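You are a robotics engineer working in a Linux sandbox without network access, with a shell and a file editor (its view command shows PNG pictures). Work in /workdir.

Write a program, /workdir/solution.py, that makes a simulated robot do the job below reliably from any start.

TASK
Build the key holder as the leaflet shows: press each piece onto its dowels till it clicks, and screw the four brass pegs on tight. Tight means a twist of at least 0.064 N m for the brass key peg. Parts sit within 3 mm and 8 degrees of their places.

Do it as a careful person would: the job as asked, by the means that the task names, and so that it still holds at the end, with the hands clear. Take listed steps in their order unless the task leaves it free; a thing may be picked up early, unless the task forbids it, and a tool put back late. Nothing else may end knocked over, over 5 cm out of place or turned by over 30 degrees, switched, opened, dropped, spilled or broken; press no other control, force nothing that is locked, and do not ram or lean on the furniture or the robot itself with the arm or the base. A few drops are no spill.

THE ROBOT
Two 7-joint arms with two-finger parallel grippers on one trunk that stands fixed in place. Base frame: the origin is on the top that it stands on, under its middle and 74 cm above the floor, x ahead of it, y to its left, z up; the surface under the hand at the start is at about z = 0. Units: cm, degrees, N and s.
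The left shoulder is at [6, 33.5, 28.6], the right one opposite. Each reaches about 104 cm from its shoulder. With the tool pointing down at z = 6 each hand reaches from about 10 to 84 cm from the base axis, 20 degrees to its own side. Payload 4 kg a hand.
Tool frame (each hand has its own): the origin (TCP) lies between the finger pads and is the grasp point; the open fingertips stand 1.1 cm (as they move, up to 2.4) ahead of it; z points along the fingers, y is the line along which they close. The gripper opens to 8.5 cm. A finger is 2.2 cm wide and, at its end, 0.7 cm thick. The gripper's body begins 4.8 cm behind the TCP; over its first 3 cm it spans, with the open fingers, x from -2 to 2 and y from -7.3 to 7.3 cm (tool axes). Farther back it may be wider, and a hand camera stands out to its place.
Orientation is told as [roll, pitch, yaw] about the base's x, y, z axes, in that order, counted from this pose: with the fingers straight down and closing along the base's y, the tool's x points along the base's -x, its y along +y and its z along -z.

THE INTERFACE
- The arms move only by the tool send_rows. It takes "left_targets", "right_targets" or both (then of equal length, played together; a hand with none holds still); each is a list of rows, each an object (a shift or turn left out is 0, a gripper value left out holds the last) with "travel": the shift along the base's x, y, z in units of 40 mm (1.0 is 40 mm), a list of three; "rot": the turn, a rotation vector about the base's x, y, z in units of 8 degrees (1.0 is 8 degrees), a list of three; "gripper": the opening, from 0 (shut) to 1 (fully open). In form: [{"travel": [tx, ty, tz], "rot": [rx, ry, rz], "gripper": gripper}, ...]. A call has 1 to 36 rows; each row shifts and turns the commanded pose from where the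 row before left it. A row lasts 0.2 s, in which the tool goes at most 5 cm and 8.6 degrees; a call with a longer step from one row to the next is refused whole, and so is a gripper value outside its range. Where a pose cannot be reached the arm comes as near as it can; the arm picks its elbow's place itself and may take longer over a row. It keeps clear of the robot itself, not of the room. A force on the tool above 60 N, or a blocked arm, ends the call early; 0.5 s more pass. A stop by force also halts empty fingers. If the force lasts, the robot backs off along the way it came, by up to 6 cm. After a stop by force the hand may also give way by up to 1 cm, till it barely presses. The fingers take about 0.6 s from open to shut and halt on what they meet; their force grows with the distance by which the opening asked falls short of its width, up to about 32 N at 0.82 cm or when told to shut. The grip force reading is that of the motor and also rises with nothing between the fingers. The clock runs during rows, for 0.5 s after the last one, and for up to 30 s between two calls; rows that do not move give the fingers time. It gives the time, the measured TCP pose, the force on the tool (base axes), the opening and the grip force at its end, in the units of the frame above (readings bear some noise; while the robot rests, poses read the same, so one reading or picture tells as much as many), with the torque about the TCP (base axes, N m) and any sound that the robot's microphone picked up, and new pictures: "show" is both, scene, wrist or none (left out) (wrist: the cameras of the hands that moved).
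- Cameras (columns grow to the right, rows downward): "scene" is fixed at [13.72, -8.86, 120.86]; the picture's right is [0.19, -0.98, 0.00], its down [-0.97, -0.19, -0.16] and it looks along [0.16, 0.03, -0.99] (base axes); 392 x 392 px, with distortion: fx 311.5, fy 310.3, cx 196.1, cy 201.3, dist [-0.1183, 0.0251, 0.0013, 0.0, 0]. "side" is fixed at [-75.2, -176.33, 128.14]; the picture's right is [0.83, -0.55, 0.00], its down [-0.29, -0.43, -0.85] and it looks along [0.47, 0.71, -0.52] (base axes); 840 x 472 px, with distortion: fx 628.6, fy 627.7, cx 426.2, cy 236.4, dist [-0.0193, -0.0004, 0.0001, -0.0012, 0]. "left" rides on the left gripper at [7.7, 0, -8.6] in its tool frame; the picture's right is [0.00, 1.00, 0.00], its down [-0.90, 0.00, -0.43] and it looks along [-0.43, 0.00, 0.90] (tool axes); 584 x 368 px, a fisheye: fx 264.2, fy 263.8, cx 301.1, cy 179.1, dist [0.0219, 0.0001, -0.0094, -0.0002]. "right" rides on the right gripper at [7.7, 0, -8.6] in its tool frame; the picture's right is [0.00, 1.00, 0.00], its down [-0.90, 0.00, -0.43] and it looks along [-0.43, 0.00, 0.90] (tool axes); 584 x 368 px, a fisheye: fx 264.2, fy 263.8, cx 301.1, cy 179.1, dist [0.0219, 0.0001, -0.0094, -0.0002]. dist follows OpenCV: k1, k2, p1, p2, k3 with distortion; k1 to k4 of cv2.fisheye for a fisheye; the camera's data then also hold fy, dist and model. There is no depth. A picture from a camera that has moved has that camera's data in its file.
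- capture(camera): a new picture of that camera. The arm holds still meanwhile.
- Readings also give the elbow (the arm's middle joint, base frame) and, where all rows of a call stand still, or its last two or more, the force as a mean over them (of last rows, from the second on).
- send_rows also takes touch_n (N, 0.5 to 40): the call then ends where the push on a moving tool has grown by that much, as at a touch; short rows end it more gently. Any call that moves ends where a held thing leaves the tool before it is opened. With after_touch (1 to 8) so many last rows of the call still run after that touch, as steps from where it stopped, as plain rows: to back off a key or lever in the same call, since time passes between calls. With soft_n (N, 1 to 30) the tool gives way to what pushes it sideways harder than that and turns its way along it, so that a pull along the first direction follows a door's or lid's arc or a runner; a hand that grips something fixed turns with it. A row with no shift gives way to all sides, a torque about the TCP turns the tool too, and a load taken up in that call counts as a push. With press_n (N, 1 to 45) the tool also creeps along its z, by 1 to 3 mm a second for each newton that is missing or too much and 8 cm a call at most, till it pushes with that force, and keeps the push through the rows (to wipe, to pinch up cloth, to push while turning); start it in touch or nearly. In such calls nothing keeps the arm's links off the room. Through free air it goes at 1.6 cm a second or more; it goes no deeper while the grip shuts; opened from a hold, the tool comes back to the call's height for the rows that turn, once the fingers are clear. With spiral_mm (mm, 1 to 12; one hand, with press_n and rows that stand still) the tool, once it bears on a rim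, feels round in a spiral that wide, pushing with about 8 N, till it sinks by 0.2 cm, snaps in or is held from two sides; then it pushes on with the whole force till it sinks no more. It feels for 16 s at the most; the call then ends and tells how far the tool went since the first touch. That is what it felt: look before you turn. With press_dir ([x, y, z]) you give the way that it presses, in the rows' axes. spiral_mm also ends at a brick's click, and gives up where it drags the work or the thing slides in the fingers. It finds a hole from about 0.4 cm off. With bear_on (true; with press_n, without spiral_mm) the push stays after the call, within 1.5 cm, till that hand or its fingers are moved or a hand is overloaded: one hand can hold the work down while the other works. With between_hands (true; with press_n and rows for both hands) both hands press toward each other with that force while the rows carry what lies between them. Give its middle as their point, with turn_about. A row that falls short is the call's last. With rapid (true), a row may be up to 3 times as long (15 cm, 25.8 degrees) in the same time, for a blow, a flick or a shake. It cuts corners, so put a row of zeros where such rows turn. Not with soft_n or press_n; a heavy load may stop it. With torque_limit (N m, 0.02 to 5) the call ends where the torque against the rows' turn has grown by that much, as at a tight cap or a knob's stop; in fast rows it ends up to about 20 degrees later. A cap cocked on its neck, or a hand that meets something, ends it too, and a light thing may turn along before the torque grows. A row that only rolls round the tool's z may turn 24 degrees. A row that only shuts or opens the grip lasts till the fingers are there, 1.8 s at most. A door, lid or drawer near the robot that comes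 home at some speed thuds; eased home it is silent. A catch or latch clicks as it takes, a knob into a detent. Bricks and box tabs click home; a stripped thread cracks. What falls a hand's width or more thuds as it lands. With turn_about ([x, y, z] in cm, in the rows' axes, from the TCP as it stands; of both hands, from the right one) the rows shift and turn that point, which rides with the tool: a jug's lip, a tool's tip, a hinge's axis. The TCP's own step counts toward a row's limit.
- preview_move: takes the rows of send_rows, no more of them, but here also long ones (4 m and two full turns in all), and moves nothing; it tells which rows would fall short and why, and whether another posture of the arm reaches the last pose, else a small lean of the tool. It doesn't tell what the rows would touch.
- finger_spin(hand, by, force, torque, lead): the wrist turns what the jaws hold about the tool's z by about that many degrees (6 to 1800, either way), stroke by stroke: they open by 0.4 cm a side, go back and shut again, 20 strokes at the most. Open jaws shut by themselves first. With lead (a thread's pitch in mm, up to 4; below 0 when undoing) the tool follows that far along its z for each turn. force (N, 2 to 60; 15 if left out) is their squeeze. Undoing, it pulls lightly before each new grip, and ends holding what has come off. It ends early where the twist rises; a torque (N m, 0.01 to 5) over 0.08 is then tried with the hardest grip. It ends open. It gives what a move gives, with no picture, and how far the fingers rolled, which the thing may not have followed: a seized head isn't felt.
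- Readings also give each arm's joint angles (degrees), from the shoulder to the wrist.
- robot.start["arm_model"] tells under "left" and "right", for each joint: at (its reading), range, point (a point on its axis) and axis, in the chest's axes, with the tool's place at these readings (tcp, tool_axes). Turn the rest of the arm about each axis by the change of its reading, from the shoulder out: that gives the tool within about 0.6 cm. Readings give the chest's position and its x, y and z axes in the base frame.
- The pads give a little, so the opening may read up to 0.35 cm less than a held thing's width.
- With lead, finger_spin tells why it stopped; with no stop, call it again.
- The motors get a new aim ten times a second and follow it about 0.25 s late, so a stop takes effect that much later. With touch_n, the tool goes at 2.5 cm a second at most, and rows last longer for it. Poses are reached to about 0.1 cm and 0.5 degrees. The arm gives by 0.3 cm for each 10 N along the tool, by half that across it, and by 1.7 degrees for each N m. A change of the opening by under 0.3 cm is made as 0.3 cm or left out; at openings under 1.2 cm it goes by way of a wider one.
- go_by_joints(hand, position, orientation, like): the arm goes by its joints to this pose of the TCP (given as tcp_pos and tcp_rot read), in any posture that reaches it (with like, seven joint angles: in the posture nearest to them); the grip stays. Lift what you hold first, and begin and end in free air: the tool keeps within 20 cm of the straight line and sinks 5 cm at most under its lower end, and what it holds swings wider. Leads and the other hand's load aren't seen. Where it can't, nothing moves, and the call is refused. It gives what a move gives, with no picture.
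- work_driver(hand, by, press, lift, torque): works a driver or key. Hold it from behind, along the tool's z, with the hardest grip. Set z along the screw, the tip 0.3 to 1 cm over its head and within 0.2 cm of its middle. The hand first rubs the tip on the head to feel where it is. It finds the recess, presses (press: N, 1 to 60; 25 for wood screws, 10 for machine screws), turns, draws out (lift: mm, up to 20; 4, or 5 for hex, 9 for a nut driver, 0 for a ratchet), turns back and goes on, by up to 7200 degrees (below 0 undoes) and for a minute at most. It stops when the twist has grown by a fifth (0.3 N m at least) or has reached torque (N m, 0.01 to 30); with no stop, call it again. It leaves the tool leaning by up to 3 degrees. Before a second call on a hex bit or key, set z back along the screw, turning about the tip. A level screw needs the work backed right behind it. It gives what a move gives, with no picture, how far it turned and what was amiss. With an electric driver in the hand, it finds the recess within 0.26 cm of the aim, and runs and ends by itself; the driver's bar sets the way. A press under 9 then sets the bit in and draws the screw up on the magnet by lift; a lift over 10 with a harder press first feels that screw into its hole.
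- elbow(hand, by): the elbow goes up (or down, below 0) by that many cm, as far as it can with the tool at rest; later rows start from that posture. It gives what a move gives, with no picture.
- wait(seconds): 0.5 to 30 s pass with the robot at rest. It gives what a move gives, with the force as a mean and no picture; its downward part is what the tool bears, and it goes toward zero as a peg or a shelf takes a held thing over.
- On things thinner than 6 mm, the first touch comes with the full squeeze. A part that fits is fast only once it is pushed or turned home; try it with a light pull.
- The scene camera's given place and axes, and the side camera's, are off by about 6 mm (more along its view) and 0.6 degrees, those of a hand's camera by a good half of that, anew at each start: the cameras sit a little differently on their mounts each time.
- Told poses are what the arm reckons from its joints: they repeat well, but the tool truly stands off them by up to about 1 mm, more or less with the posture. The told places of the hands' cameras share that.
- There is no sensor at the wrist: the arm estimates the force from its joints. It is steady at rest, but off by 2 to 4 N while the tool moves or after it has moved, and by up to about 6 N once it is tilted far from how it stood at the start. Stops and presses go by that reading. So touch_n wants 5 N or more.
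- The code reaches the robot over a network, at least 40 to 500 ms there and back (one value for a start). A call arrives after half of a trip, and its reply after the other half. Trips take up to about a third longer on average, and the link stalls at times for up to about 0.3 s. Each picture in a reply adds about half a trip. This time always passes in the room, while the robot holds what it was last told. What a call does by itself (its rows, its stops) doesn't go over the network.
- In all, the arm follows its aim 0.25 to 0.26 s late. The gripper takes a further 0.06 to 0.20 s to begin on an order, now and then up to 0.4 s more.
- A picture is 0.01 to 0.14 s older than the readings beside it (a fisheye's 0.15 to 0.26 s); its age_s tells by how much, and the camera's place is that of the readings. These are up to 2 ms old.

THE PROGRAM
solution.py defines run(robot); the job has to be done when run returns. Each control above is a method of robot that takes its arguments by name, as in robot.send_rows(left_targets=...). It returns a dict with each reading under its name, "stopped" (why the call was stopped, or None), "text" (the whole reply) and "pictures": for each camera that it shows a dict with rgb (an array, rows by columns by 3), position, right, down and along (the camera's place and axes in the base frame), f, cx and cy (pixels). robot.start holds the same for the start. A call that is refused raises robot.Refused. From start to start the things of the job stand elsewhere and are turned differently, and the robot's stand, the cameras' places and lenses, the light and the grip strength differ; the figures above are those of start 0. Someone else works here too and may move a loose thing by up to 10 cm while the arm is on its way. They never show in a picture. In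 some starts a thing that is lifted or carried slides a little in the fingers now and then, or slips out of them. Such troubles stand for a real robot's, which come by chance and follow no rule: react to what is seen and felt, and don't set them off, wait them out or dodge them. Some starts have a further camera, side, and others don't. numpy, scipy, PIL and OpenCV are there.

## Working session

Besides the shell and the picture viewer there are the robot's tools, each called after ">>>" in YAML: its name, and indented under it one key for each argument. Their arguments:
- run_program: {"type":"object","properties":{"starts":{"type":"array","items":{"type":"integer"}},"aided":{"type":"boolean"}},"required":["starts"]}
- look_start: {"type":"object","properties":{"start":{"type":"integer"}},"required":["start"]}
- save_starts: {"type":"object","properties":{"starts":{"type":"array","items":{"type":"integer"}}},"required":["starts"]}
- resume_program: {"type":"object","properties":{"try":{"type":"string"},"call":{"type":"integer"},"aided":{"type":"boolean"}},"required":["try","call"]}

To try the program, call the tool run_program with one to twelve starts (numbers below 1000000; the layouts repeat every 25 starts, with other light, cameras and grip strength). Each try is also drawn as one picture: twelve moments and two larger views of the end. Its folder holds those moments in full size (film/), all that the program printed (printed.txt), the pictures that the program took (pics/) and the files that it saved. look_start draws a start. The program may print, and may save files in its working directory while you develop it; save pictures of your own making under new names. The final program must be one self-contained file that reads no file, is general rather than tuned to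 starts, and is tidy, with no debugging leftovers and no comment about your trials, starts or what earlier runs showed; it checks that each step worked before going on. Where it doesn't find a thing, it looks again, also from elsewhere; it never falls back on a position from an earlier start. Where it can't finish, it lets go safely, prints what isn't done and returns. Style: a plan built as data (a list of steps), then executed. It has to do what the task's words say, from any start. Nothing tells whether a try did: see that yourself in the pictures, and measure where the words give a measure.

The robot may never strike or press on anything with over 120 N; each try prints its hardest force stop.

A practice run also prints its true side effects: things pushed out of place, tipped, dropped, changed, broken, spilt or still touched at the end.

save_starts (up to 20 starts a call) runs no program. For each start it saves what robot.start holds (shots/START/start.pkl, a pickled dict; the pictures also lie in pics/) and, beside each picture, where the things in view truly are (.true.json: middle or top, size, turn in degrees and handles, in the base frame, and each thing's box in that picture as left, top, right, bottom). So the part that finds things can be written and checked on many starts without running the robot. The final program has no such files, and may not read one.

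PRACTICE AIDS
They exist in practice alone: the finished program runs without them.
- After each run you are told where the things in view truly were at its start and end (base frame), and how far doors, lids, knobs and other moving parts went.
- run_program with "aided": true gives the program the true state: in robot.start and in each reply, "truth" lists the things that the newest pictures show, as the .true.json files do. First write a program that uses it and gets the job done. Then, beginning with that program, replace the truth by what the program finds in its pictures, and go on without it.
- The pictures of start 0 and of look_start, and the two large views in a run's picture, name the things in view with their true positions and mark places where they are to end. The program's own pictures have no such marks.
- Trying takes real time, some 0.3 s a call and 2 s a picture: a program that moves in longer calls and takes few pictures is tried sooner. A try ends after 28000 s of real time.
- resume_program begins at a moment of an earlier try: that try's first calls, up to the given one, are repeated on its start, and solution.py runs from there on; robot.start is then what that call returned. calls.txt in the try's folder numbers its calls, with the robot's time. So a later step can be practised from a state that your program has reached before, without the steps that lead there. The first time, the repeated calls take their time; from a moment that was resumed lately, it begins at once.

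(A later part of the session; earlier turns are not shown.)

```bash
cd /workdir; cat src/f_bench.py src/g_plan.py
```

```text
# ---------------------------------------------------------------------------------------------
# The bench: what stands on it, and the ways of the hands between these things
# ---------------------------------------------------------------------------------------------

CRUISE = 6.3
MAST = [drum(4.9, 0, 7), box((-8.5, 6.8), (-2.6, 2.6), (7, 11.5)), drum(2.6, 7, 45, -2)]
NOTHING = np.zeros((0, 3))


class Bench:
    def __init__(self, robot):
        self.link = Link(robot)
        self.hands = [Hand(self.link, "left"), Hand(self.link, "right")]
        self.board = None
        self.table = None           # its lower and upper corner in the board's frame
        self.furniture = {name: Hull(corners) for name, corners in enumerate(MAST)}
        self.parking = {}
        self.parts = []
        self.doubted = []           # sightings that a closer look did not bear out

    def other(self, hand):
        return self.hands[hand is self.hands[0]]

    def look(self, hand=None):
        """A new picture of this hand's camera, or of the scene, without what the robot hides in it."""
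        camera = hand.name if hand else "scene"
        view = View(self.link.call("capture", camera=camera)["pictures"][camera], hand.mount if hand else np.eye(4))
        for each in self.hands:
            for corners in each.body()[:2 if each is hand else None]:
                view.cover(corners)
        for corners in gripper_pieces(hand.width) if hand else ():
            view.cover(apply(hand.pose, corners), 2)
        return view

    def bare_top(self, view, reach=52):
        """The mask of the table top within reach of the camera, without the furniture and the fitted parts."""
        points = view.on_level(view.pixels, 0)
        flat = apply(inverse(self.board), points)[..., :2]
        within = ((flat > self.table[0] + 1) & (flat < self.table[1] - 1)).all(axis=2)
        mask = view.free * within * (np.linalg.norm(points - view.eye, axis=2) < reach)
        for body in [*self.furniture.values(), *(part for part in self.parts if part.step)]:
            view.cover(body.corners, 0, mask)
        return mask

    def obstacles(self, hand, but=None, parked=False):
        """What this hand has to keep clear of; parked takes the other arm as out of the way."""
        other = self.other(hand)
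        bodies = [hand.body()[0], *other.body()[:1 if parked else None]]
        bodies += [part.corners for part in self.parts if part is not but]
        return [*self.furniture.values(), *map(Hull, bodies)]

    def strain(self, hand, pose):
        """How awkward a pose is for the arm, or infinite if it is out of reach."""
        elbow = hand.elbow_at(pose)
        _, _, _, twist, *lean = hand.polar(pose)
        if elbow is None or abs(twist - 180) > 168:
            return math.inf
        span = np.linalg.norm(apply(pose, (0, 0, -hand.WRIST)) - hand.shoulder)
        strain = ((twist - 180) / 110) ** 4 + np.linalg.norm(lean) / 15 + max(0, 28 - span, span - 68)
        if self.table is not None:
            places = apply(inverse(self.board), [elbow, *apply(pose, [(0, 0, -hand.WRIST), (6, 0, -10), (0, 0, -6)])])[:, :2]
            beyond = np.maximum(self.table[0] - places, places - self.table[1]).max(axis=1)
            strain += max(0, (beyond + (9, 5, 4, 6)).max()) / 2
        return strain

    def route(self, hand, goal, width, load=NOTHING, but=None):
        """A free way to the goal: up, round the shoulder, and down."""
        points, hulls = np.r_[hand_shape(math.ceil(width)), load], self.obstacles(hand, but)
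        start, end = hand.present_polar(), hand.polar(goal)
        for height, ring in ((CRUISE, None), (CRUISE, 34), (CRUISE, 44), (12.5, None), (12.5, 34), (12.5, 44), (29, 44)):
            stops = [start, end] if ring is None else [start, *[[p[0], ring, *p[2:]] for p in (start, end)], end]
            places = np.concatenate([hand.arc(a, b) for a, b in zip(stops, stops[1:])])
            poses = [shift(z=max(0, height - apply(pose, points)[:, 2].min())) @ pose
                     for pose in (hand.from_polar(*place) for place in places)]
            if any(hand.elbow_at(pose) is None for pose in poses if distance(pose, hand.pose) > 8):
                continue
            gaps = [clearance(apply(pose, points), hulls) for pose in poses]
            if min(gaps) >= min(1.0, gaps[0] - 0.1, gaps[-1] - 0.1) and min(gaps) > 0:
                way = [*line(hand.pose, poses[0]), *poses, *line(poses[-1], goal)]
                way = [step for a, b in zip([hand.pose, *way], way) for step in line(a, b, 4.5, 8.4)]
                if hand.can_follow(way):
                    return way
        return None

    def go(self, hand, goal, opening=None, load=NOTHING, but=None):
        """Takes a hand to the goal, after the other one has made way."""
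        other = self.other(hand)
        if other in self.parking and not other.holding and distance(other.pose, self.parking[other]) > 1:
            self.travel(other, self.parking[other])
        self.travel(hand, goal, opening, load, but)

    def travel(self, hand, goal, opening=None, load=NOTHING, but=None):
        way = self.route(hand, goal, max(hand.width, opening or 0), load, but)
        if way is None:
            raise Setback(f"the {hand.name} hand finds no free way")
        stopped = hand.follow(way, opening, rest=2)["stopped"]
        if stopped or np.linalg.norm(difference(goal, hand.pose)[:3]) > 1:
            raise Setback(f"the {hand.name} hand did not get there: {stopped or 'it fell short'}")

    def easiest(self, hand, poses, room=1.5):
        """Those of the poses that the open hand can take, the easiest first."""
        hulls, points = self.obstacles(hand, parked=True), hand_shape(hand.OPEN)
        rated = sorted((self.strain(hand, pose), index) for index, pose in enumerate(poses))
        return (poses[index] for strain, index in rated
                if strain < math.inf and clearance(apply(poses[index], points), hulls) >= room)

    def look_from(self, hand, poses):
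        """A picture from the easiest of these poses that the hand can get to."""
        for pose in islice(self.easiest(hand, poses), 4):
            try:
                self.go(hand, pose, hand.OPEN)
                return self.look(hand)
            except Setback as setback:
                print(f"Looking from elsewhere: {setback}.")
        return None

    def above(self, hand, point, z, twists):
        bearing, radius = hand.polar(shift(*point) @ DOWN)[:2]
        return [hand.from_polar(bearing, np.clip(radius, 17 + 0.85 * z, 62), z, twist) for twist in twists]


def get_bearings(bench):
    """Finds the board, the table and the leaflet, and corrects the places of the hands' cameras."""
    views = []
    for bearing in (None, 0, 25):
        for hand in bench.hands if bearing is not None else ():
            start = hand.present_polar()
            near = (start[0], 35, 19, start[3], 0, 0)
            places = np.r_[hand.arc(start, near), hand.arc(near, (hand.side * bearing, *near[1:]))]
            hand.follow([hand.from_polar(*place) for place in places], hand.OPEN, rest=2)
        views += [bench.look(), *map(bench.look, bench.hands)]
        bench.board, clarity = find_board(views)
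        if clarity > 0.6:
            break
    if clarity < 0.45:
        raise Setback("the board is not to be seen")
    bench.table = find_table(views, bench.board)
    note_leaflet(bench, views)
    middle = apply(bench.board, (0, 6, 0))
    for hand in bench.hands:
        places = [hand.from_polar(hand.side * bearing, 30, 15, 180) for bearing in range(-20, 101, 10)]
        bench.parking[hand] = min(places, key=lambda pose: 4 * bench.strain(hand, pose) - min(48, distance(pose, shift(*middle))))
    for hand in bench.hands:
        views += calibrate(bench, hand)
    note_leaflet(bench, views)
    outline = np.r_[BOARD.outline, along_outline(BOARD.outline, 1.8, 5)]
    bench.furniture["board"] = Hull(apply(bench.board, np.r_[raised(outline), raised(outline, BOARD_TOP)]))
    return views


def note_leaflet(bench, views):
    pose, clarity = find_leaflet(views, bench.board)
    if clarity > 0.25:
        width, length = LEAFLET_SIZE
        top = apply(turn(x=LEAFLET_LEAN), (0, length + 1, 0))
        section = [(-1, 0), (top[1] - 1, top[2]), (top[1] + 1, top[2]), (LEAFLET_DEPTH, 0)]
        bench.furniture["leaflet"] = Hull(apply(pose, [(x, y, z) for x in (-width / 2 - 1, width / 2 + 1) for y, z in section]))


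BARE_BOARD = [(BOARD, np.eye(4)), *(pin for step in PLAN for pin in step.pins)]


def calibrate(bench, hand):
    """Finds how the hand's camera truly sits, and the board's exact pose, from three sides."""
    sights = []
    for twists, z in (((90, 70, 110), 15), ((180, 160, 200), 15), ((270, 290, 250), 15), ((135, 120), 20), ((225, 240), 20)):
        view = bench.look_from(hand, bench.above(hand, apply(bench.board, (0, 6, 0)), z, twists))
        if view:
            fit = refine(view, BARE_BOARD[:1], find_board([view], bench.board)[0], (1, 1, 1, 1, 1, 2), windows=(5, 4, 3, 2, 1.5))
            fit = refine(view, BARE_BOARD, fit.pose, (0.3, 0.3, 0.3, 1, 1, 1))
            if fit.support > 0.6:
                sights.append((view, fit))
        if len(sights) == 3:
            break
    else:
        raise Setback(f"the {hand.name} camera does not make out the board")

    def unpack(values):
        return nudged(np.eye(4), values[:6]), nudged(bench.board, np.r_[values[6:8], 0, 0, 0, values[8]])

    def misses(values):
        mount, board = unpack(values)
        return np.concatenate([values[:6] / 0.5, *(
            np.linalg.solve(np.linalg.cholesky(fit.spread + 0.03 ** 2 * np.eye(6)),
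                            difference(view.told @ mount @ inverse(view.pose) @ fit.pose, board)) for view, fit in sights)])

    hand.mount, bench.board = unpack(least_squares(misses, np.zeros(9)).x)
    for view, _ in sights:
        view.pose = view.told @ hand.mount
    return [view for view, _ in sights]


def sweep(bench, around=None):
    """Pictures of the table top, one after the other, till all of it has been seen."""
    cells = apply(bench.board, raised(grid(*(np.arange(low + 4, high - 3, 4.0) for low, high in zip(*bench.table))), 1.0))
    hulls = [*bench.furniture.values(), *(Hull(hand.body()[0]) for hand in bench.hands)]
    cells = cells[[clearance(cell[None], hulls) > 0.5 for cell in cells]]
    worth = np.ones(len(cells)) if around is None else 1 / (0.05 + (np.linalg.norm(cells - around, axis=1) / 25) ** 2)
    stations = []
    for hand in bench.hands:
        poses = [hand.from_polar(hand.side * bearing, radius, min(24, radius - 14), twist)
                 for bearing, radius, twist in grid(range(-90, 91, 15), (30, 38, 48, 58), (90, 180, 270))]
        for pose in bench.easiest(hand, poses, 2.0):
            x, y, z = (apply(inverse(pose), cells) - CAMERA).T
            if bench.strain(hand, pose) < 2:
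                stations.append((hand, pose, (x > -0.55 * z) & (x < 0.17 * z) & (np.abs(y) < 0.85 * z)))
    last = None
    while stations:
        gains = [worth[shown].sum() * (1.5 if hand is last else 1) for hand, _, shown in stations]
        last, pose, shown = stations.pop(int(np.argmax(gains)))
        if np.count_nonzero(worth[shown]) < 4:
            return
        view = bench.look_from(last, [pose])
        if view:
            worth[view.shows(view.project(cells), bench.bare_top(view, 47))] = 0
            yield view


def survey(bench):
    """Finds the parts, and takes note of whatever else stands on the table."""
    views = [(view, bench.bare_top(view)) for view in sweep(bench)]
    kinds = list(dict.fromkeys(step.kind for step in PLAN))
    bench.parts = choose([part for view, mask in views for part in detect(view, kinds, mask)])
    for view, mask in views:
        for part in bench.parts:
            view.cover(part.corners, 6, mask)
        for patch in patches((mask > 0) & (np.linalg.norm(view.tints[..., 1:], axis=2) > 0.5)):
            (x, y), sides, _ = cv2.minAreaRect(view.on_level(patch, 4)[:, :2].astype(np.float32))
            if min(sides) > 4.5:
                bench.furniture[round(x / 8), round(y / 8)] = Hull(drum(5.5, 0, 10, x, y))


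def search(bench, kind, around):
    """Looks for a missing part, beginning round this point."""
    sightings, known = [], len(bench.parts)
    for view in sweep(bench, around):
        for part in detect(view, [kind], bench.bare_top(view)):
            part.score *= 0.75 ** sum(kind is other.kind and distance(part.pose, other.pose) < 2 for other in bench.doubted)
            sightings.append(part)
        if any(part.score > 0.6 for part in choose(sightings, bench.parts)[known:]):
            break
    bench.parts = choose(sightings, bench.parts)
    if len(bench.parts) == known:
        raise Setback(f"the {kind.name} is not to be seen")


# ---------------------------------------------------------------------------------------------
# Choosing a grip, and where to take a part with it
# ---------------------------------------------------------------------------------------------

SLACK = 0.6                         # by how much the fingers open to let go among neighbours
LEANS = (0, 12, -12, 22, -22, 32, -32, 42, 52)


@dataclass(eq=False)
class Move:
    """One hand takes a part as it rests, and brings it to the target."""
    hand: Hand
    grip: np.ndarray                # the tool's pose in the part's frame
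    width: float
    opening: float
    cost: float
    aim: str = None                 # "fit", "set down" or "hand over"
    target: np.ndarray = None


def pinch(part, centre, yaw, lean, low):
    """The tool's pose and opening for a grip round this point, with the fingertips at the height low.

    A lean above zero tips the hand away from its camera.
    """
    frame = shift(*centre) @ turn(z=yaw)
    outline = apply(inverse(frame) @ part.pose, part.kind.solid.edges[:, :3])
    across = outline[np.abs(outline[:, 0]) < 1.15, 1]
    width = np.ptp(across)
    sine, cosine, rise = abs(math.sin(math.radians(lean))), math.cos(math.radians(lean)), centre[2] - low
    wide = min(rise * cosine / max(sine, 1e-6), (2.2 - rise * sine) / cosine)
    side = -1 if lean < 0 else 1
    corner = shift(side * (wide - rise * sine / cosine) / 2, (across.min() + across.max()) / 2, -rise)
    return frame @ corner @ DOWN @ turn(y=lean) @ shift(1.1 * side, 0, -fingertip(width)), width


def holds(part, spare):
    """The middle, the yaw and the drawback of each way to hold a part; spare ones only serve to shift it."""
    kind, pose = part.kind, part.pose
    if kind is PEG and not part.upright:
        return [(apply(pose, (0, 0, 0.85)), heading(pose[:3, 2]), 0)]
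    ways = [(x, y, angle, 0.6 * abs(x)) for x, y, angle in kind.holds]
    if spare and kind.holds is not ALL_ROUND:
        x, y, angle = kind.holds[0]
        if kind.solid.size.max() < 7:
            ways.append((0, 0, angle + 90, 1.5))
        else:
            ways += [(*apply(turn(z=angle), (along, 0, 0))[:2], angle, 1.8) for along in (-3.1, 3.1)]
    return [(apply(pose, (x, y, 0)), heading(pose[:3, 0]) + angle, cost) for x, y, angle, cost in ways]


class Planner:
    """Finds the next move for a part on the way to its place."""

    def __init__(self, bench, part, step):
        self.bench, self.part, self.step = bench, part, step
        pins = [Hull(apply(bench.board @ pose, pin.corners)) for other in PLAN if other is not step for pin, pose in other.pins]
        self.hulls = {hand: bench.obstacles(hand, part, parked=True) + pins for hand in bench.hands}
        self.known = {}

    def cost(self, hand, pose, opening, room, extra=()):
        """How awkward and how tight it is to come down to a pose; infinite without this much room."""
        key = (hand, opening, room, len(extra), np.round(pose, 2).tobytes())
            cost = max(self.bench.strain(hand, pose), self.bench.strain(hand, shift(z=CRUISE) @ pose) - 1)
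            if cost < math.inf:
                points = apply(pose, hand_shape(math.ceil(opening * 5) / 5))
                gap = clearance(points, self.hulls[hand])
                free = gap >= room and points[:, 2].min() > 0.15 and clearance(points, extra) > 0.1
                free = free and all(clearance(points + (0, 0, z), self.hulls[hand]) >= room for z in (3, CRUISE))
                cost = cost + max(0, 2 - gap / (2 * room)) if free else math.inf
            self.known[key] = cost

    def picks(self, part, leans, lows, spare=False):
        """The ways to take a part, the best first."""
        moves, itself = [], [Hull(part.corners)]
        for (centre, yaw, drawback), flip, lean, low in product(holds(part, spare), (0, 180), leans, lows):
            pose, width = pinch(part, centre, yaw + flip, lean, low)
            bite = part.corners[:, 2].max() - low
            for hand in self.bench.hands:
                cost, margin = min((self.cost(hand, pose, width + margin, 0.3, itself) + 2.2 - margin, margin) for margin in (2.2, 1.1))
                away = difference(pose, hand.pose)
                cost += drawback + 3 * max(0, 1.2 - bite) + 0.3 * abs(bite - 1.5) + 0.8 * (max(math.hypot(*away[:2]) / 3, np.linalg.norm(away[3:]) / 12) > 1)
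                if cost < math.inf:
                    moves.append(Move(hand, inverse(part.pose) @ pose, width, width + margin, cost))
        return sorted(moves, key=lambda move: move.cost)

    def seat_cost(self, hand, pose, width):
        """As cost(), at the part's place; a peg needs room for the turning hand."""
        turns = SCREW_SWING if self.step.kind is PEG else [0]
        return max(self.cost(hand, spun(pose, angle), width + SLACK + 0.4 * (self.step.kind is PEG), 0.12) for angle in turns)

    def fittings(self, part):
        """Moves that take a standing part straight to its place."""
        kind = part.kind
        lows = [1.9] if kind is PEG else np.arange(max(0.35, kind.height - 2.25), kind.height - 0.6, 0.3)
        seats = [self.bench.board @ self.step.seat @ turn(z=angle) for angle in range(0, 360, kind.period or 15)]
        moves = []
        for move in self.picks(part, [0], lows) if part.upright else ():
            costs = [self.seat_cost(move.hand, seat @ move.grip, move.width) for seat in seats]
            cost = min(map(max, costs, np.roll(costs, 1))) if kind is WINDOW else min(costs)
            if cost < math.inf:
                moves.append(replace(move, aim="fit", cost=move.cost + cost, target=seats[int(np.argmin(costs))]))
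        return sorted(moves, key=lambda move: move.cost)

    @cached_property
    def spots(self):
        """Free places on the table from which the part can be fitted, each with its drawback."""
        bench, seat = self.bench, self.bench.board @ self.step.seat
        cells = apply(bench.board, raised(grid(*(np.arange(low + 10, high - 9, 3.0) for low, high in zip(*bench.table))), 0.6))
        fitters = [hand for hand in bench.hands if 25.5 < hand.polar(seat)[1] < 71]
        spots = []
        for cell in cells:
            stretch = min(abs(math.dist(cell[:2], hand.shoulder[:2]) - 44) for hand in fitters or bench.hands)
            gap = clearance(cell[None], self.hulls[bench.hands[0]], 9.0)
            if stretch < 20 and gap > 3.5:
                spots.append((0.03 * math.dist(cell, self.part.pose[:3, 3]) + 0.15 * max(0, stretch - 8) + 0.4 * (9 - gap), cell[:2]))
        spread = []
        for cost, spot in sorted(spots, key=lambda entry: entry[0]):
            if all(math.dist(spot, other) > 7 for _, other in spread):
                spread.append((cost, spot))
        return spread[:24]

    def settings(self, move, pose):
        """Ways to set the gripped part down with the tilt of this pose, the best first."""
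        corners = self.part.kind.solid.edges[::3, :3]
        level = shift(z=-apply(pose, self.part.kind.solid.corners)[:, 2].min()) @ shift(*-pose[:2, 3]) @ pose
        options = [(drawback, shift(*spot) @ turn(z=yaw) @ level) for drawback, spot in self.spots for yaw in range(0, 360, 30)]
        rated = [(drawback + self.bench.strain(move.hand, target @ move.grip), drawback, target) for drawback, target in options]
        for strain, drawback, target in sorted(rated, key=lambda entry: entry[0]):
            if strain < math.inf and clearance(apply(target, corners), self.hulls[move.hand], 3.0) > 2.2:
                cost = self.cost(move.hand, target @ move.grip, move.width + 1.6, 0.5)
                if cost < math.inf:
                    yield replace(move, aim="set down", cost=move.cost + drawback + cost, target=target)

    def showings(self, giver, grip):
        """Ways to hold out a bar, gripped across its height, to the other hand: its pose and that hand's grip."""
        end, height = np.sign(grip[0, 3]), self.part.kind.height
        other = shift(-2.3 * end, 0, height / 2 - 2.0 + fingertip(1.4)) @ turn(z=90 - 90 * end) @ DOWN
        taker = self.bench.other(giver)
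        poses = [shift(x, y, 10.5) @ turn(z=yaw) @ turn(x=45) for x, y, yaw in grid(range(20, 51, 6), range(-20, 21, 10), range(0, 360, 20))]
        rated = [(self.bench.strain(giver, pose @ grip) + self.bench.strain(taker, pose @ other), pose) for pose in poses]
        for strain, pose in sorted(rated, key=lambda entry: entry[0]):
            if strain < math.inf and clearance(apply(pose, self.part.kind.solid.edges[:, :3]), self.hulls[giver]) >= 2:
                stances = [(giver, pose @ grip), (giver, pose @ grip @ shift(z=-5)), (taker, pose @ other), (taker, pose @ other @ shift(z=-5))]
                if all(self.bench.strain(hand, stance) < math.inf and clearance(apply(stance, hand_shape(5)), self.hulls[hand]) >= 2
                       for hand, stance in stances):
                    yield pose, other

    def raisings(self, part):
        """Moves that bring a lying part upright."""
        if part.kind is PEG:
            for move in self.picks(part, (-20, -26, -32), [0.25]):
                if (part.pose @ move.grip)[:3, 2] @ part.pose[:3, 2] < 0:
                    standing = turn(*unit(np.cross(part.pose[:3, 2], UP)) * angle_between(part.pose[:3, 2], UP)) @ part.pose
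                    yield from islice(self.settings(move, standing), 3)
        else:
            for move in self.picks(part, [0], [0.25], spare=True):
                if move.grip[0, 3] * move.grip[0, 0] > 3 and all(
                        next(self.showings(move.hand, turn(y=angle) @ move.grip), None) for angle in (0, 180)):
                    yield replace(move, aim="hand over")

    def advances(self, part):
        return iter(self.fittings(part) if part.upright else self.raisings(part))

    def moves(self):
        """The possible next moves, the best first: on toward the place, or else to where that can be done."""
        part = self.part
        yield from islice(self.advances(part), 4)
        low = 0.3 if not part.upright else max(0.3, part.kind.height / 2 - 0.9)
        shifts = [shifting for move in self.picks(part, LEANS, [low], spare=True)[:5] for shifting in islice(self.settings(move, part.pose), 8)]
        for shifting in sorted(shifts, key=lambda move: move.cost):
            if next(self.advances(Part(part.kind, shifting.target)), None):
                yield shifting


SCREW_SWING = (-50, -25, 0, 25, 50)
```

```bash
cd /workdir/dev; for f in build.sh lib.py x_log.py e8.py runlib.py t32.py t9.py mont.py; do echo "### $f"; cat $f; done
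```

```text
### build.sh
#!/bin/bash
# usage: build.sh files...  -> solution.py
cat "$@" > /workdir/solution.py && python -m py_compile /workdir/solution.py && wc -l /workdir/solution.py
### lib.py
import glob,pickle,json,time,sys,os
for _f in sorted(glob.glob('/workdir/src/[a-y]*.py')):
    exec(compile(open(_f).read(),_f,'exec'))
from mont import mont
np.set_printoptions(precision=3,suppress=True,linewidth=170)
def toolpose(r,h):
    T=np.eye(4); T[:3,:3]=Rotation.from_euler('xyz',r[h+'_tcp_rot'],degrees=True).as_matrix(); T=T@DOWN; T[:3,3]=r[h+'_tcp_pos']; return T
def oldview(l,mount=np.eye(4)):
    d,r=l[1],l[2]
    h=min(('left','right'),key=lambda h:np.linalg.norm(np.array(r[h+'_tcp_pos'])-d['position']))
    v=View(d,mount); v.hand=h; v.rgb=d['rgb']; v.tool=toolpose(r,h); v.width=r[h+'_width']
    for c in gripper_pieces(v.width): v.cover(apply(v.tool,c),2)
    return v
def overlay(v,bodies,sc=3,crop=None,blockers=(),col=(0,255,0),im=None,showmask=False):
    base=np.clip(v.image,0,255).astype(np.uint8) if im is None else None
    if im is None:
        if showmask:
            base=base.copy(); e=cv2.morphologyEx(v.free,cv2.MORPH_GRADIENT,np.ones((2,2)))>0; base[e]=(255,0,255)
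        im=cv2.resize(base,None,fx=sc,fy=sc,interpolation=cv2.INTER_CUBIC)
    if bodies:
        P=visible_edges(v,bodies,blockers)[0]; uv=v.project(P)
        for (x,y),ok in zip(uv,v.shows(uv)):
            cv2.circle(im,(int(((x+.5)*sc-.5)*16),int(((y+.5)*sc-.5)*16)),14,col if ok else (255,0,0),-1,cv2.LINE_AA,4)
    if crop is not None:
        c=v.project(np.array(crop[0],float)); r=crop[1]
        im=cv2.getRectSubPix(im,(int(2*r*sc),int(2*r*sc)),(float(c[0]*sc),float(c[1]*sc)))
    return im
### x_log.py


import pickle, time
np.set_printoptions(precision=2, suppress=True, linewidth=170)
LOG = []; CALLS = []; TAG = ['']
_call = Link.call
def _logged(self, control, **a):
    r = _call(self, control, **a)
    CALLS.append((TAG[0], control, a, {k: v for k, v in r.items() if k not in ('pictures',)}))
    if control == 'capture':
        LOG.append((TAG[0], r['pictures'][a['camera']], {**{k: v for k, v in self.reading.items() if k != 'pictures'}, 'truth': r.get('truth'), 'camera': a['camera']}))
    return r
Link.call = _logged
def save():
    pickle.dump(LOG, open('log.pkl', 'wb')); pickle.dump(CALLS, open('calls.pkl', 'wb'))
def extra(l):
    return [x[:220] for x in l['text'].split('\n') if not x.startswith(('left_', 'right_', 'chest', 'time', 'left joints', 'right joints', 'truth'))]
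def sh(h, tag):
    l = h.link.reading
    print(tag, 't%.0f' % l['time'], h.read('tcp_pos'), h.read('tcp_rot'), 'F', h.read('force'), 'M', h.read('moment'), 'w', h.width, 'q', np.round(h.read('joint angles')).astype(int).tolist(), extra(l))
MR0 = shift(-0.028, 0.089, -0.735) @ turn(0.054, -0.277, -0.143); ML0 = shift(0.263, -0.197, 0.007) @ turn(0.084, 0.268, 0.311)
B0 = shift(25.6, -4.1, 0) @ turn(z=-90)
### e8.py


def run(robot):
    bench = Bench(robot)
    try:
        TAG[0] = 'bearings'
        views = get_bearings(bench)
        print('t', bench.link.reading['time'], 'board', bench.board[:2, 3], heading(bench.board[:3, 0]), bench.table, [np.round(h.polar(bench.parking[h])[0]) for h in bench.hands])
        for h in bench.hands: print(h.name, difference(h.mount, np.eye(4)))
        TAG[0] = 'sweep'
        for v in sweep(bench): views.append(v)
        print('t', bench.link.reading['time'], len(views), find_mug(views, bench.board, *bench.table))
        pickle.dump(dict(board=bench.board, table=bench.table, mounts=[h.mount for h in bench.hands], furniture={k: h.corners for k, h in bench.furniture.items()}, parking=[bench.parking[h] for h in bench.hands]), open('bench.pkl', 'wb'))
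    finally:
        save()
### runlib.py
from lib import *
KINDS=list({s.kind.name:s.kind for s in PLAN}.values())
def kind_of(t):
    n=t['name']
    return [k for k in KINDS if k.name.split()[-1]==n.split()[-1]][0]
def true_pose(t):
    k=kind_of(t); x,y,z=t['centre']; P=shift(x,y,0)@turn(z=t['yaw'])
    if k is PEG and z<1.3: return P@shift(z=0.95)@turn(y=-88)
    if k in (LEDGE,SHELF,ROOF) and z<0.9: return P@shift(z=0.7)@turn(x=90)
    return P@shift(z=k.height/2+(1.2 if z>k.height/2+0.6 else 0))@turn(z=13.5 if k is ROOF else 0)
class Replay:
    class Refused(Exception): pass
    def __init__(s,n): s.start=pickle.load(open(f'../shots/{n%25}/start.pkl','rb'))
    def capture(s,camera): return {'pictures':{camera:s.pic}}
def load(run):
    L=pickle.load(open(f'../runs/{run}/log.pkl','rb')); r=Replay(int(run.split('start')[1])); b=Bench(r)
    if os.path.exists(f'../runs/{run}/bench.pkl'):
        d=pickle.load(open(f'../runs/{run}/bench.pkl','rb')); b.board=d['board']; b.table=d['table']; b.furniture={k:Hull(c) for k,c in d['furniture'].items()}
        for h,m,p in zip(b.hands,d['mounts'],d['parking']): h.mount=m; b.parking[h]=p
    def view(i):
        l=L[i]; r.pic=l[1]; b.link.reading=l[2]; h={x.name:x for x in b.hands}.get(l[2]['camera']); v=b.look(h); v.hand=h; v.tag=l[0]; v.truth=l[2].get('truth'); return v
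    return b,L,view
def all_truth(L,sel=None):
    th={}
    for l in L:
        for t in l[2].get('truth') or []: th[(t['name'],tuple(t['centre']))]=t
    return list(th.values())
def table_mask(b,v):
    for n,h in b.furniture.items(): 
        if n!='board': v.cover(h.corners)
    xy=apply(inverse(b.board),v.on_level(v.pixels,0))[...,:2]
    m=(v.free>0)&((xy>b.table[0]+1)&(xy<b.table[1]-1)).all(axis=2)&(np.linalg.norm(v.on_level(v.pixels,0)-v.eye,axis=2)<52)
    m=m.astype(np.uint8); v.cover(b.furniture['board'].corners,0,m); return m
### t32.py
from runlib import *
import t9
def bench_of(s):
    r=Replay(s); b=Bench(r); b.board=t9.board_of(s); b.table=(np.array([-67,-34]),np.array([67,52]))
    V=[]
    for c,h in (('scene',None),('left',b.hands[0]),('right',b.hands[1])): r.pic=r.start['pictures'][c]; V.append(b.look(h))
    note_leaflet(b,V)
    outline = np.r_[BOARD.outline, along_outline(BOARD.outline, 1.8, 5)]
    b.furniture["board"] = Hull(apply(b.board, np.r_[raised(outline), raised(outline, BOARD_TOP)]))
    b.furniture['mug']=Hull(apply(b.board,drum(6,0,10,-52,43.5)))
    b.parts=[Part(kind_of(t),true_pose(t)) for t in t9.truth(s)]
    return b
def desc(m,p):
    a=m.hand.polar(p.pose@m.grip); s='%s%s(r%.0f t%.0f l%.0f'%(m.aim[0].upper(),m.hand.name[0],a[1],a[3],np.linalg.norm(a[4:]))
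    if m.target is not None: c=m.hand.polar(m.target@m.grip); s+='>t%.0f'%c[3]
    if m.aim=='fit': s+=' low%.2f x%.1f'%(m.grip[2,3]+p.kind.height/2-fingertip(m.width),m.grip[0,3])
    return s+' c%.0f)'%m.cost
if __name__=='__main__':
  for s in map(int,sys.argv[1:]):
    b=bench_of(s); print('layout',s)
    for step in PLAN:
        t0=time.time(); part=[p for p in b.parts if p.kind is step.kind and not p.step][0]; out=[]
        for _ in range(5):
            pl=Planner(b,part,step); m=next(pl.moves(),None)
            if m is None: out.append('!!!NONE at %s'%part.pose[:2,3]); break
            out.append(desc(m,part))
            if m.aim=='hand over':
                pose,g=next(pl.showings(m.hand,m.grip)); m=next(pl.settings(Move(b.other(m.hand),g,1.4,3,0),np.eye(4)),None)
                if m is None: out.append('!!!NOSET'); break
            part.pose=m.target
            if m.aim=='fit': break
        part.pose=b.board@step.seat; part.step=step
        print('  %-10s %4.1fs'%(step.kind.name,time.time()-t0),' '.join(out),flush=True)
### t9.py
from lib import *
from base import Cam
def truth(s):
    th={}
    for f in glob.glob(f'../shots/{s}/pics/*.true.json'):
        for t in json.load(open(f))['things']:
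            th[(t['name'],tuple(t['centre']))]=t
    return list(th.values())
def board_of(s):
    r=[t for t in truth(s) if 'roof' in t['name']][0]
    return shift(*r['centre'][:2])@turn(z=r['yaw']+13.5-90)@shift(-19.9,-9.9)
if __name__=='__main__':
  ims=[]
  for s in [0,1,2,3,5,8,10,12,13,16,21,22]:
    d=pickle.load(open(f'../shots/{s}/start.pkl','rb'))
    c=Cam(d['pictures']['scene']); B=board_of(s)
    X,Y=np.meshgrid(np.arange(-80,75,0.25),np.arange(60,-40,-0.25))
    uv=c.proj(apply(B,np.dstack([X,Y,0*X]))).astype(np.float32)
    im=cv2.remap(c.rgb,uv[...,0],uv[...,1],cv2.INTER_CUBIC)
    for x in range(-80,75,10):
        for y in range(-40,61,10):
            cv2.circle(im,((x+80)*4,(60-y)*4),1 if x else 2,(255,0,255),-1)
    ims.append(im); print(s,c.p,B[:2,3])
  mont(ims,3,1.0,labels=[0,1,2,3,5,8,10,12,13,16,21,22])
### mont.py
import sys,pickle,cv2,numpy as np
def mont(ims,cols,sc=1.0,out='../pics/m.png',labels=None):
    ims=[cv2.resize(np.ascontiguousarray(i),None,fx=sc,fy=sc,interpolation=cv2.INTER_CUBIC if sc>=1 else cv2.INTER_AREA) for i in ims]
    H=max(i.shape[0] for i in ims);W=max(i.shape[1] for i in ims)
    ims=[np.pad(i,((0,H-i.shape[0]),(0,W-i.shape[1]),(0,0))) for i in ims]
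    if labels:
        for i,l in zip(ims,labels):
            cv2.putText(i,str(l),(4,16),0,0.5,(0,0,0),3);cv2.putText(i,str(l),(4,16),0,0.5,(255,255,0),1)
    while len(ims)%cols: ims.append(np.zeros_like(ims[0]))
    cv2.imwrite(out,np.vstack([np.hstack(ims[i:i+cols]) for i in range(0,len(ims),cols)])[...,::-1])
```

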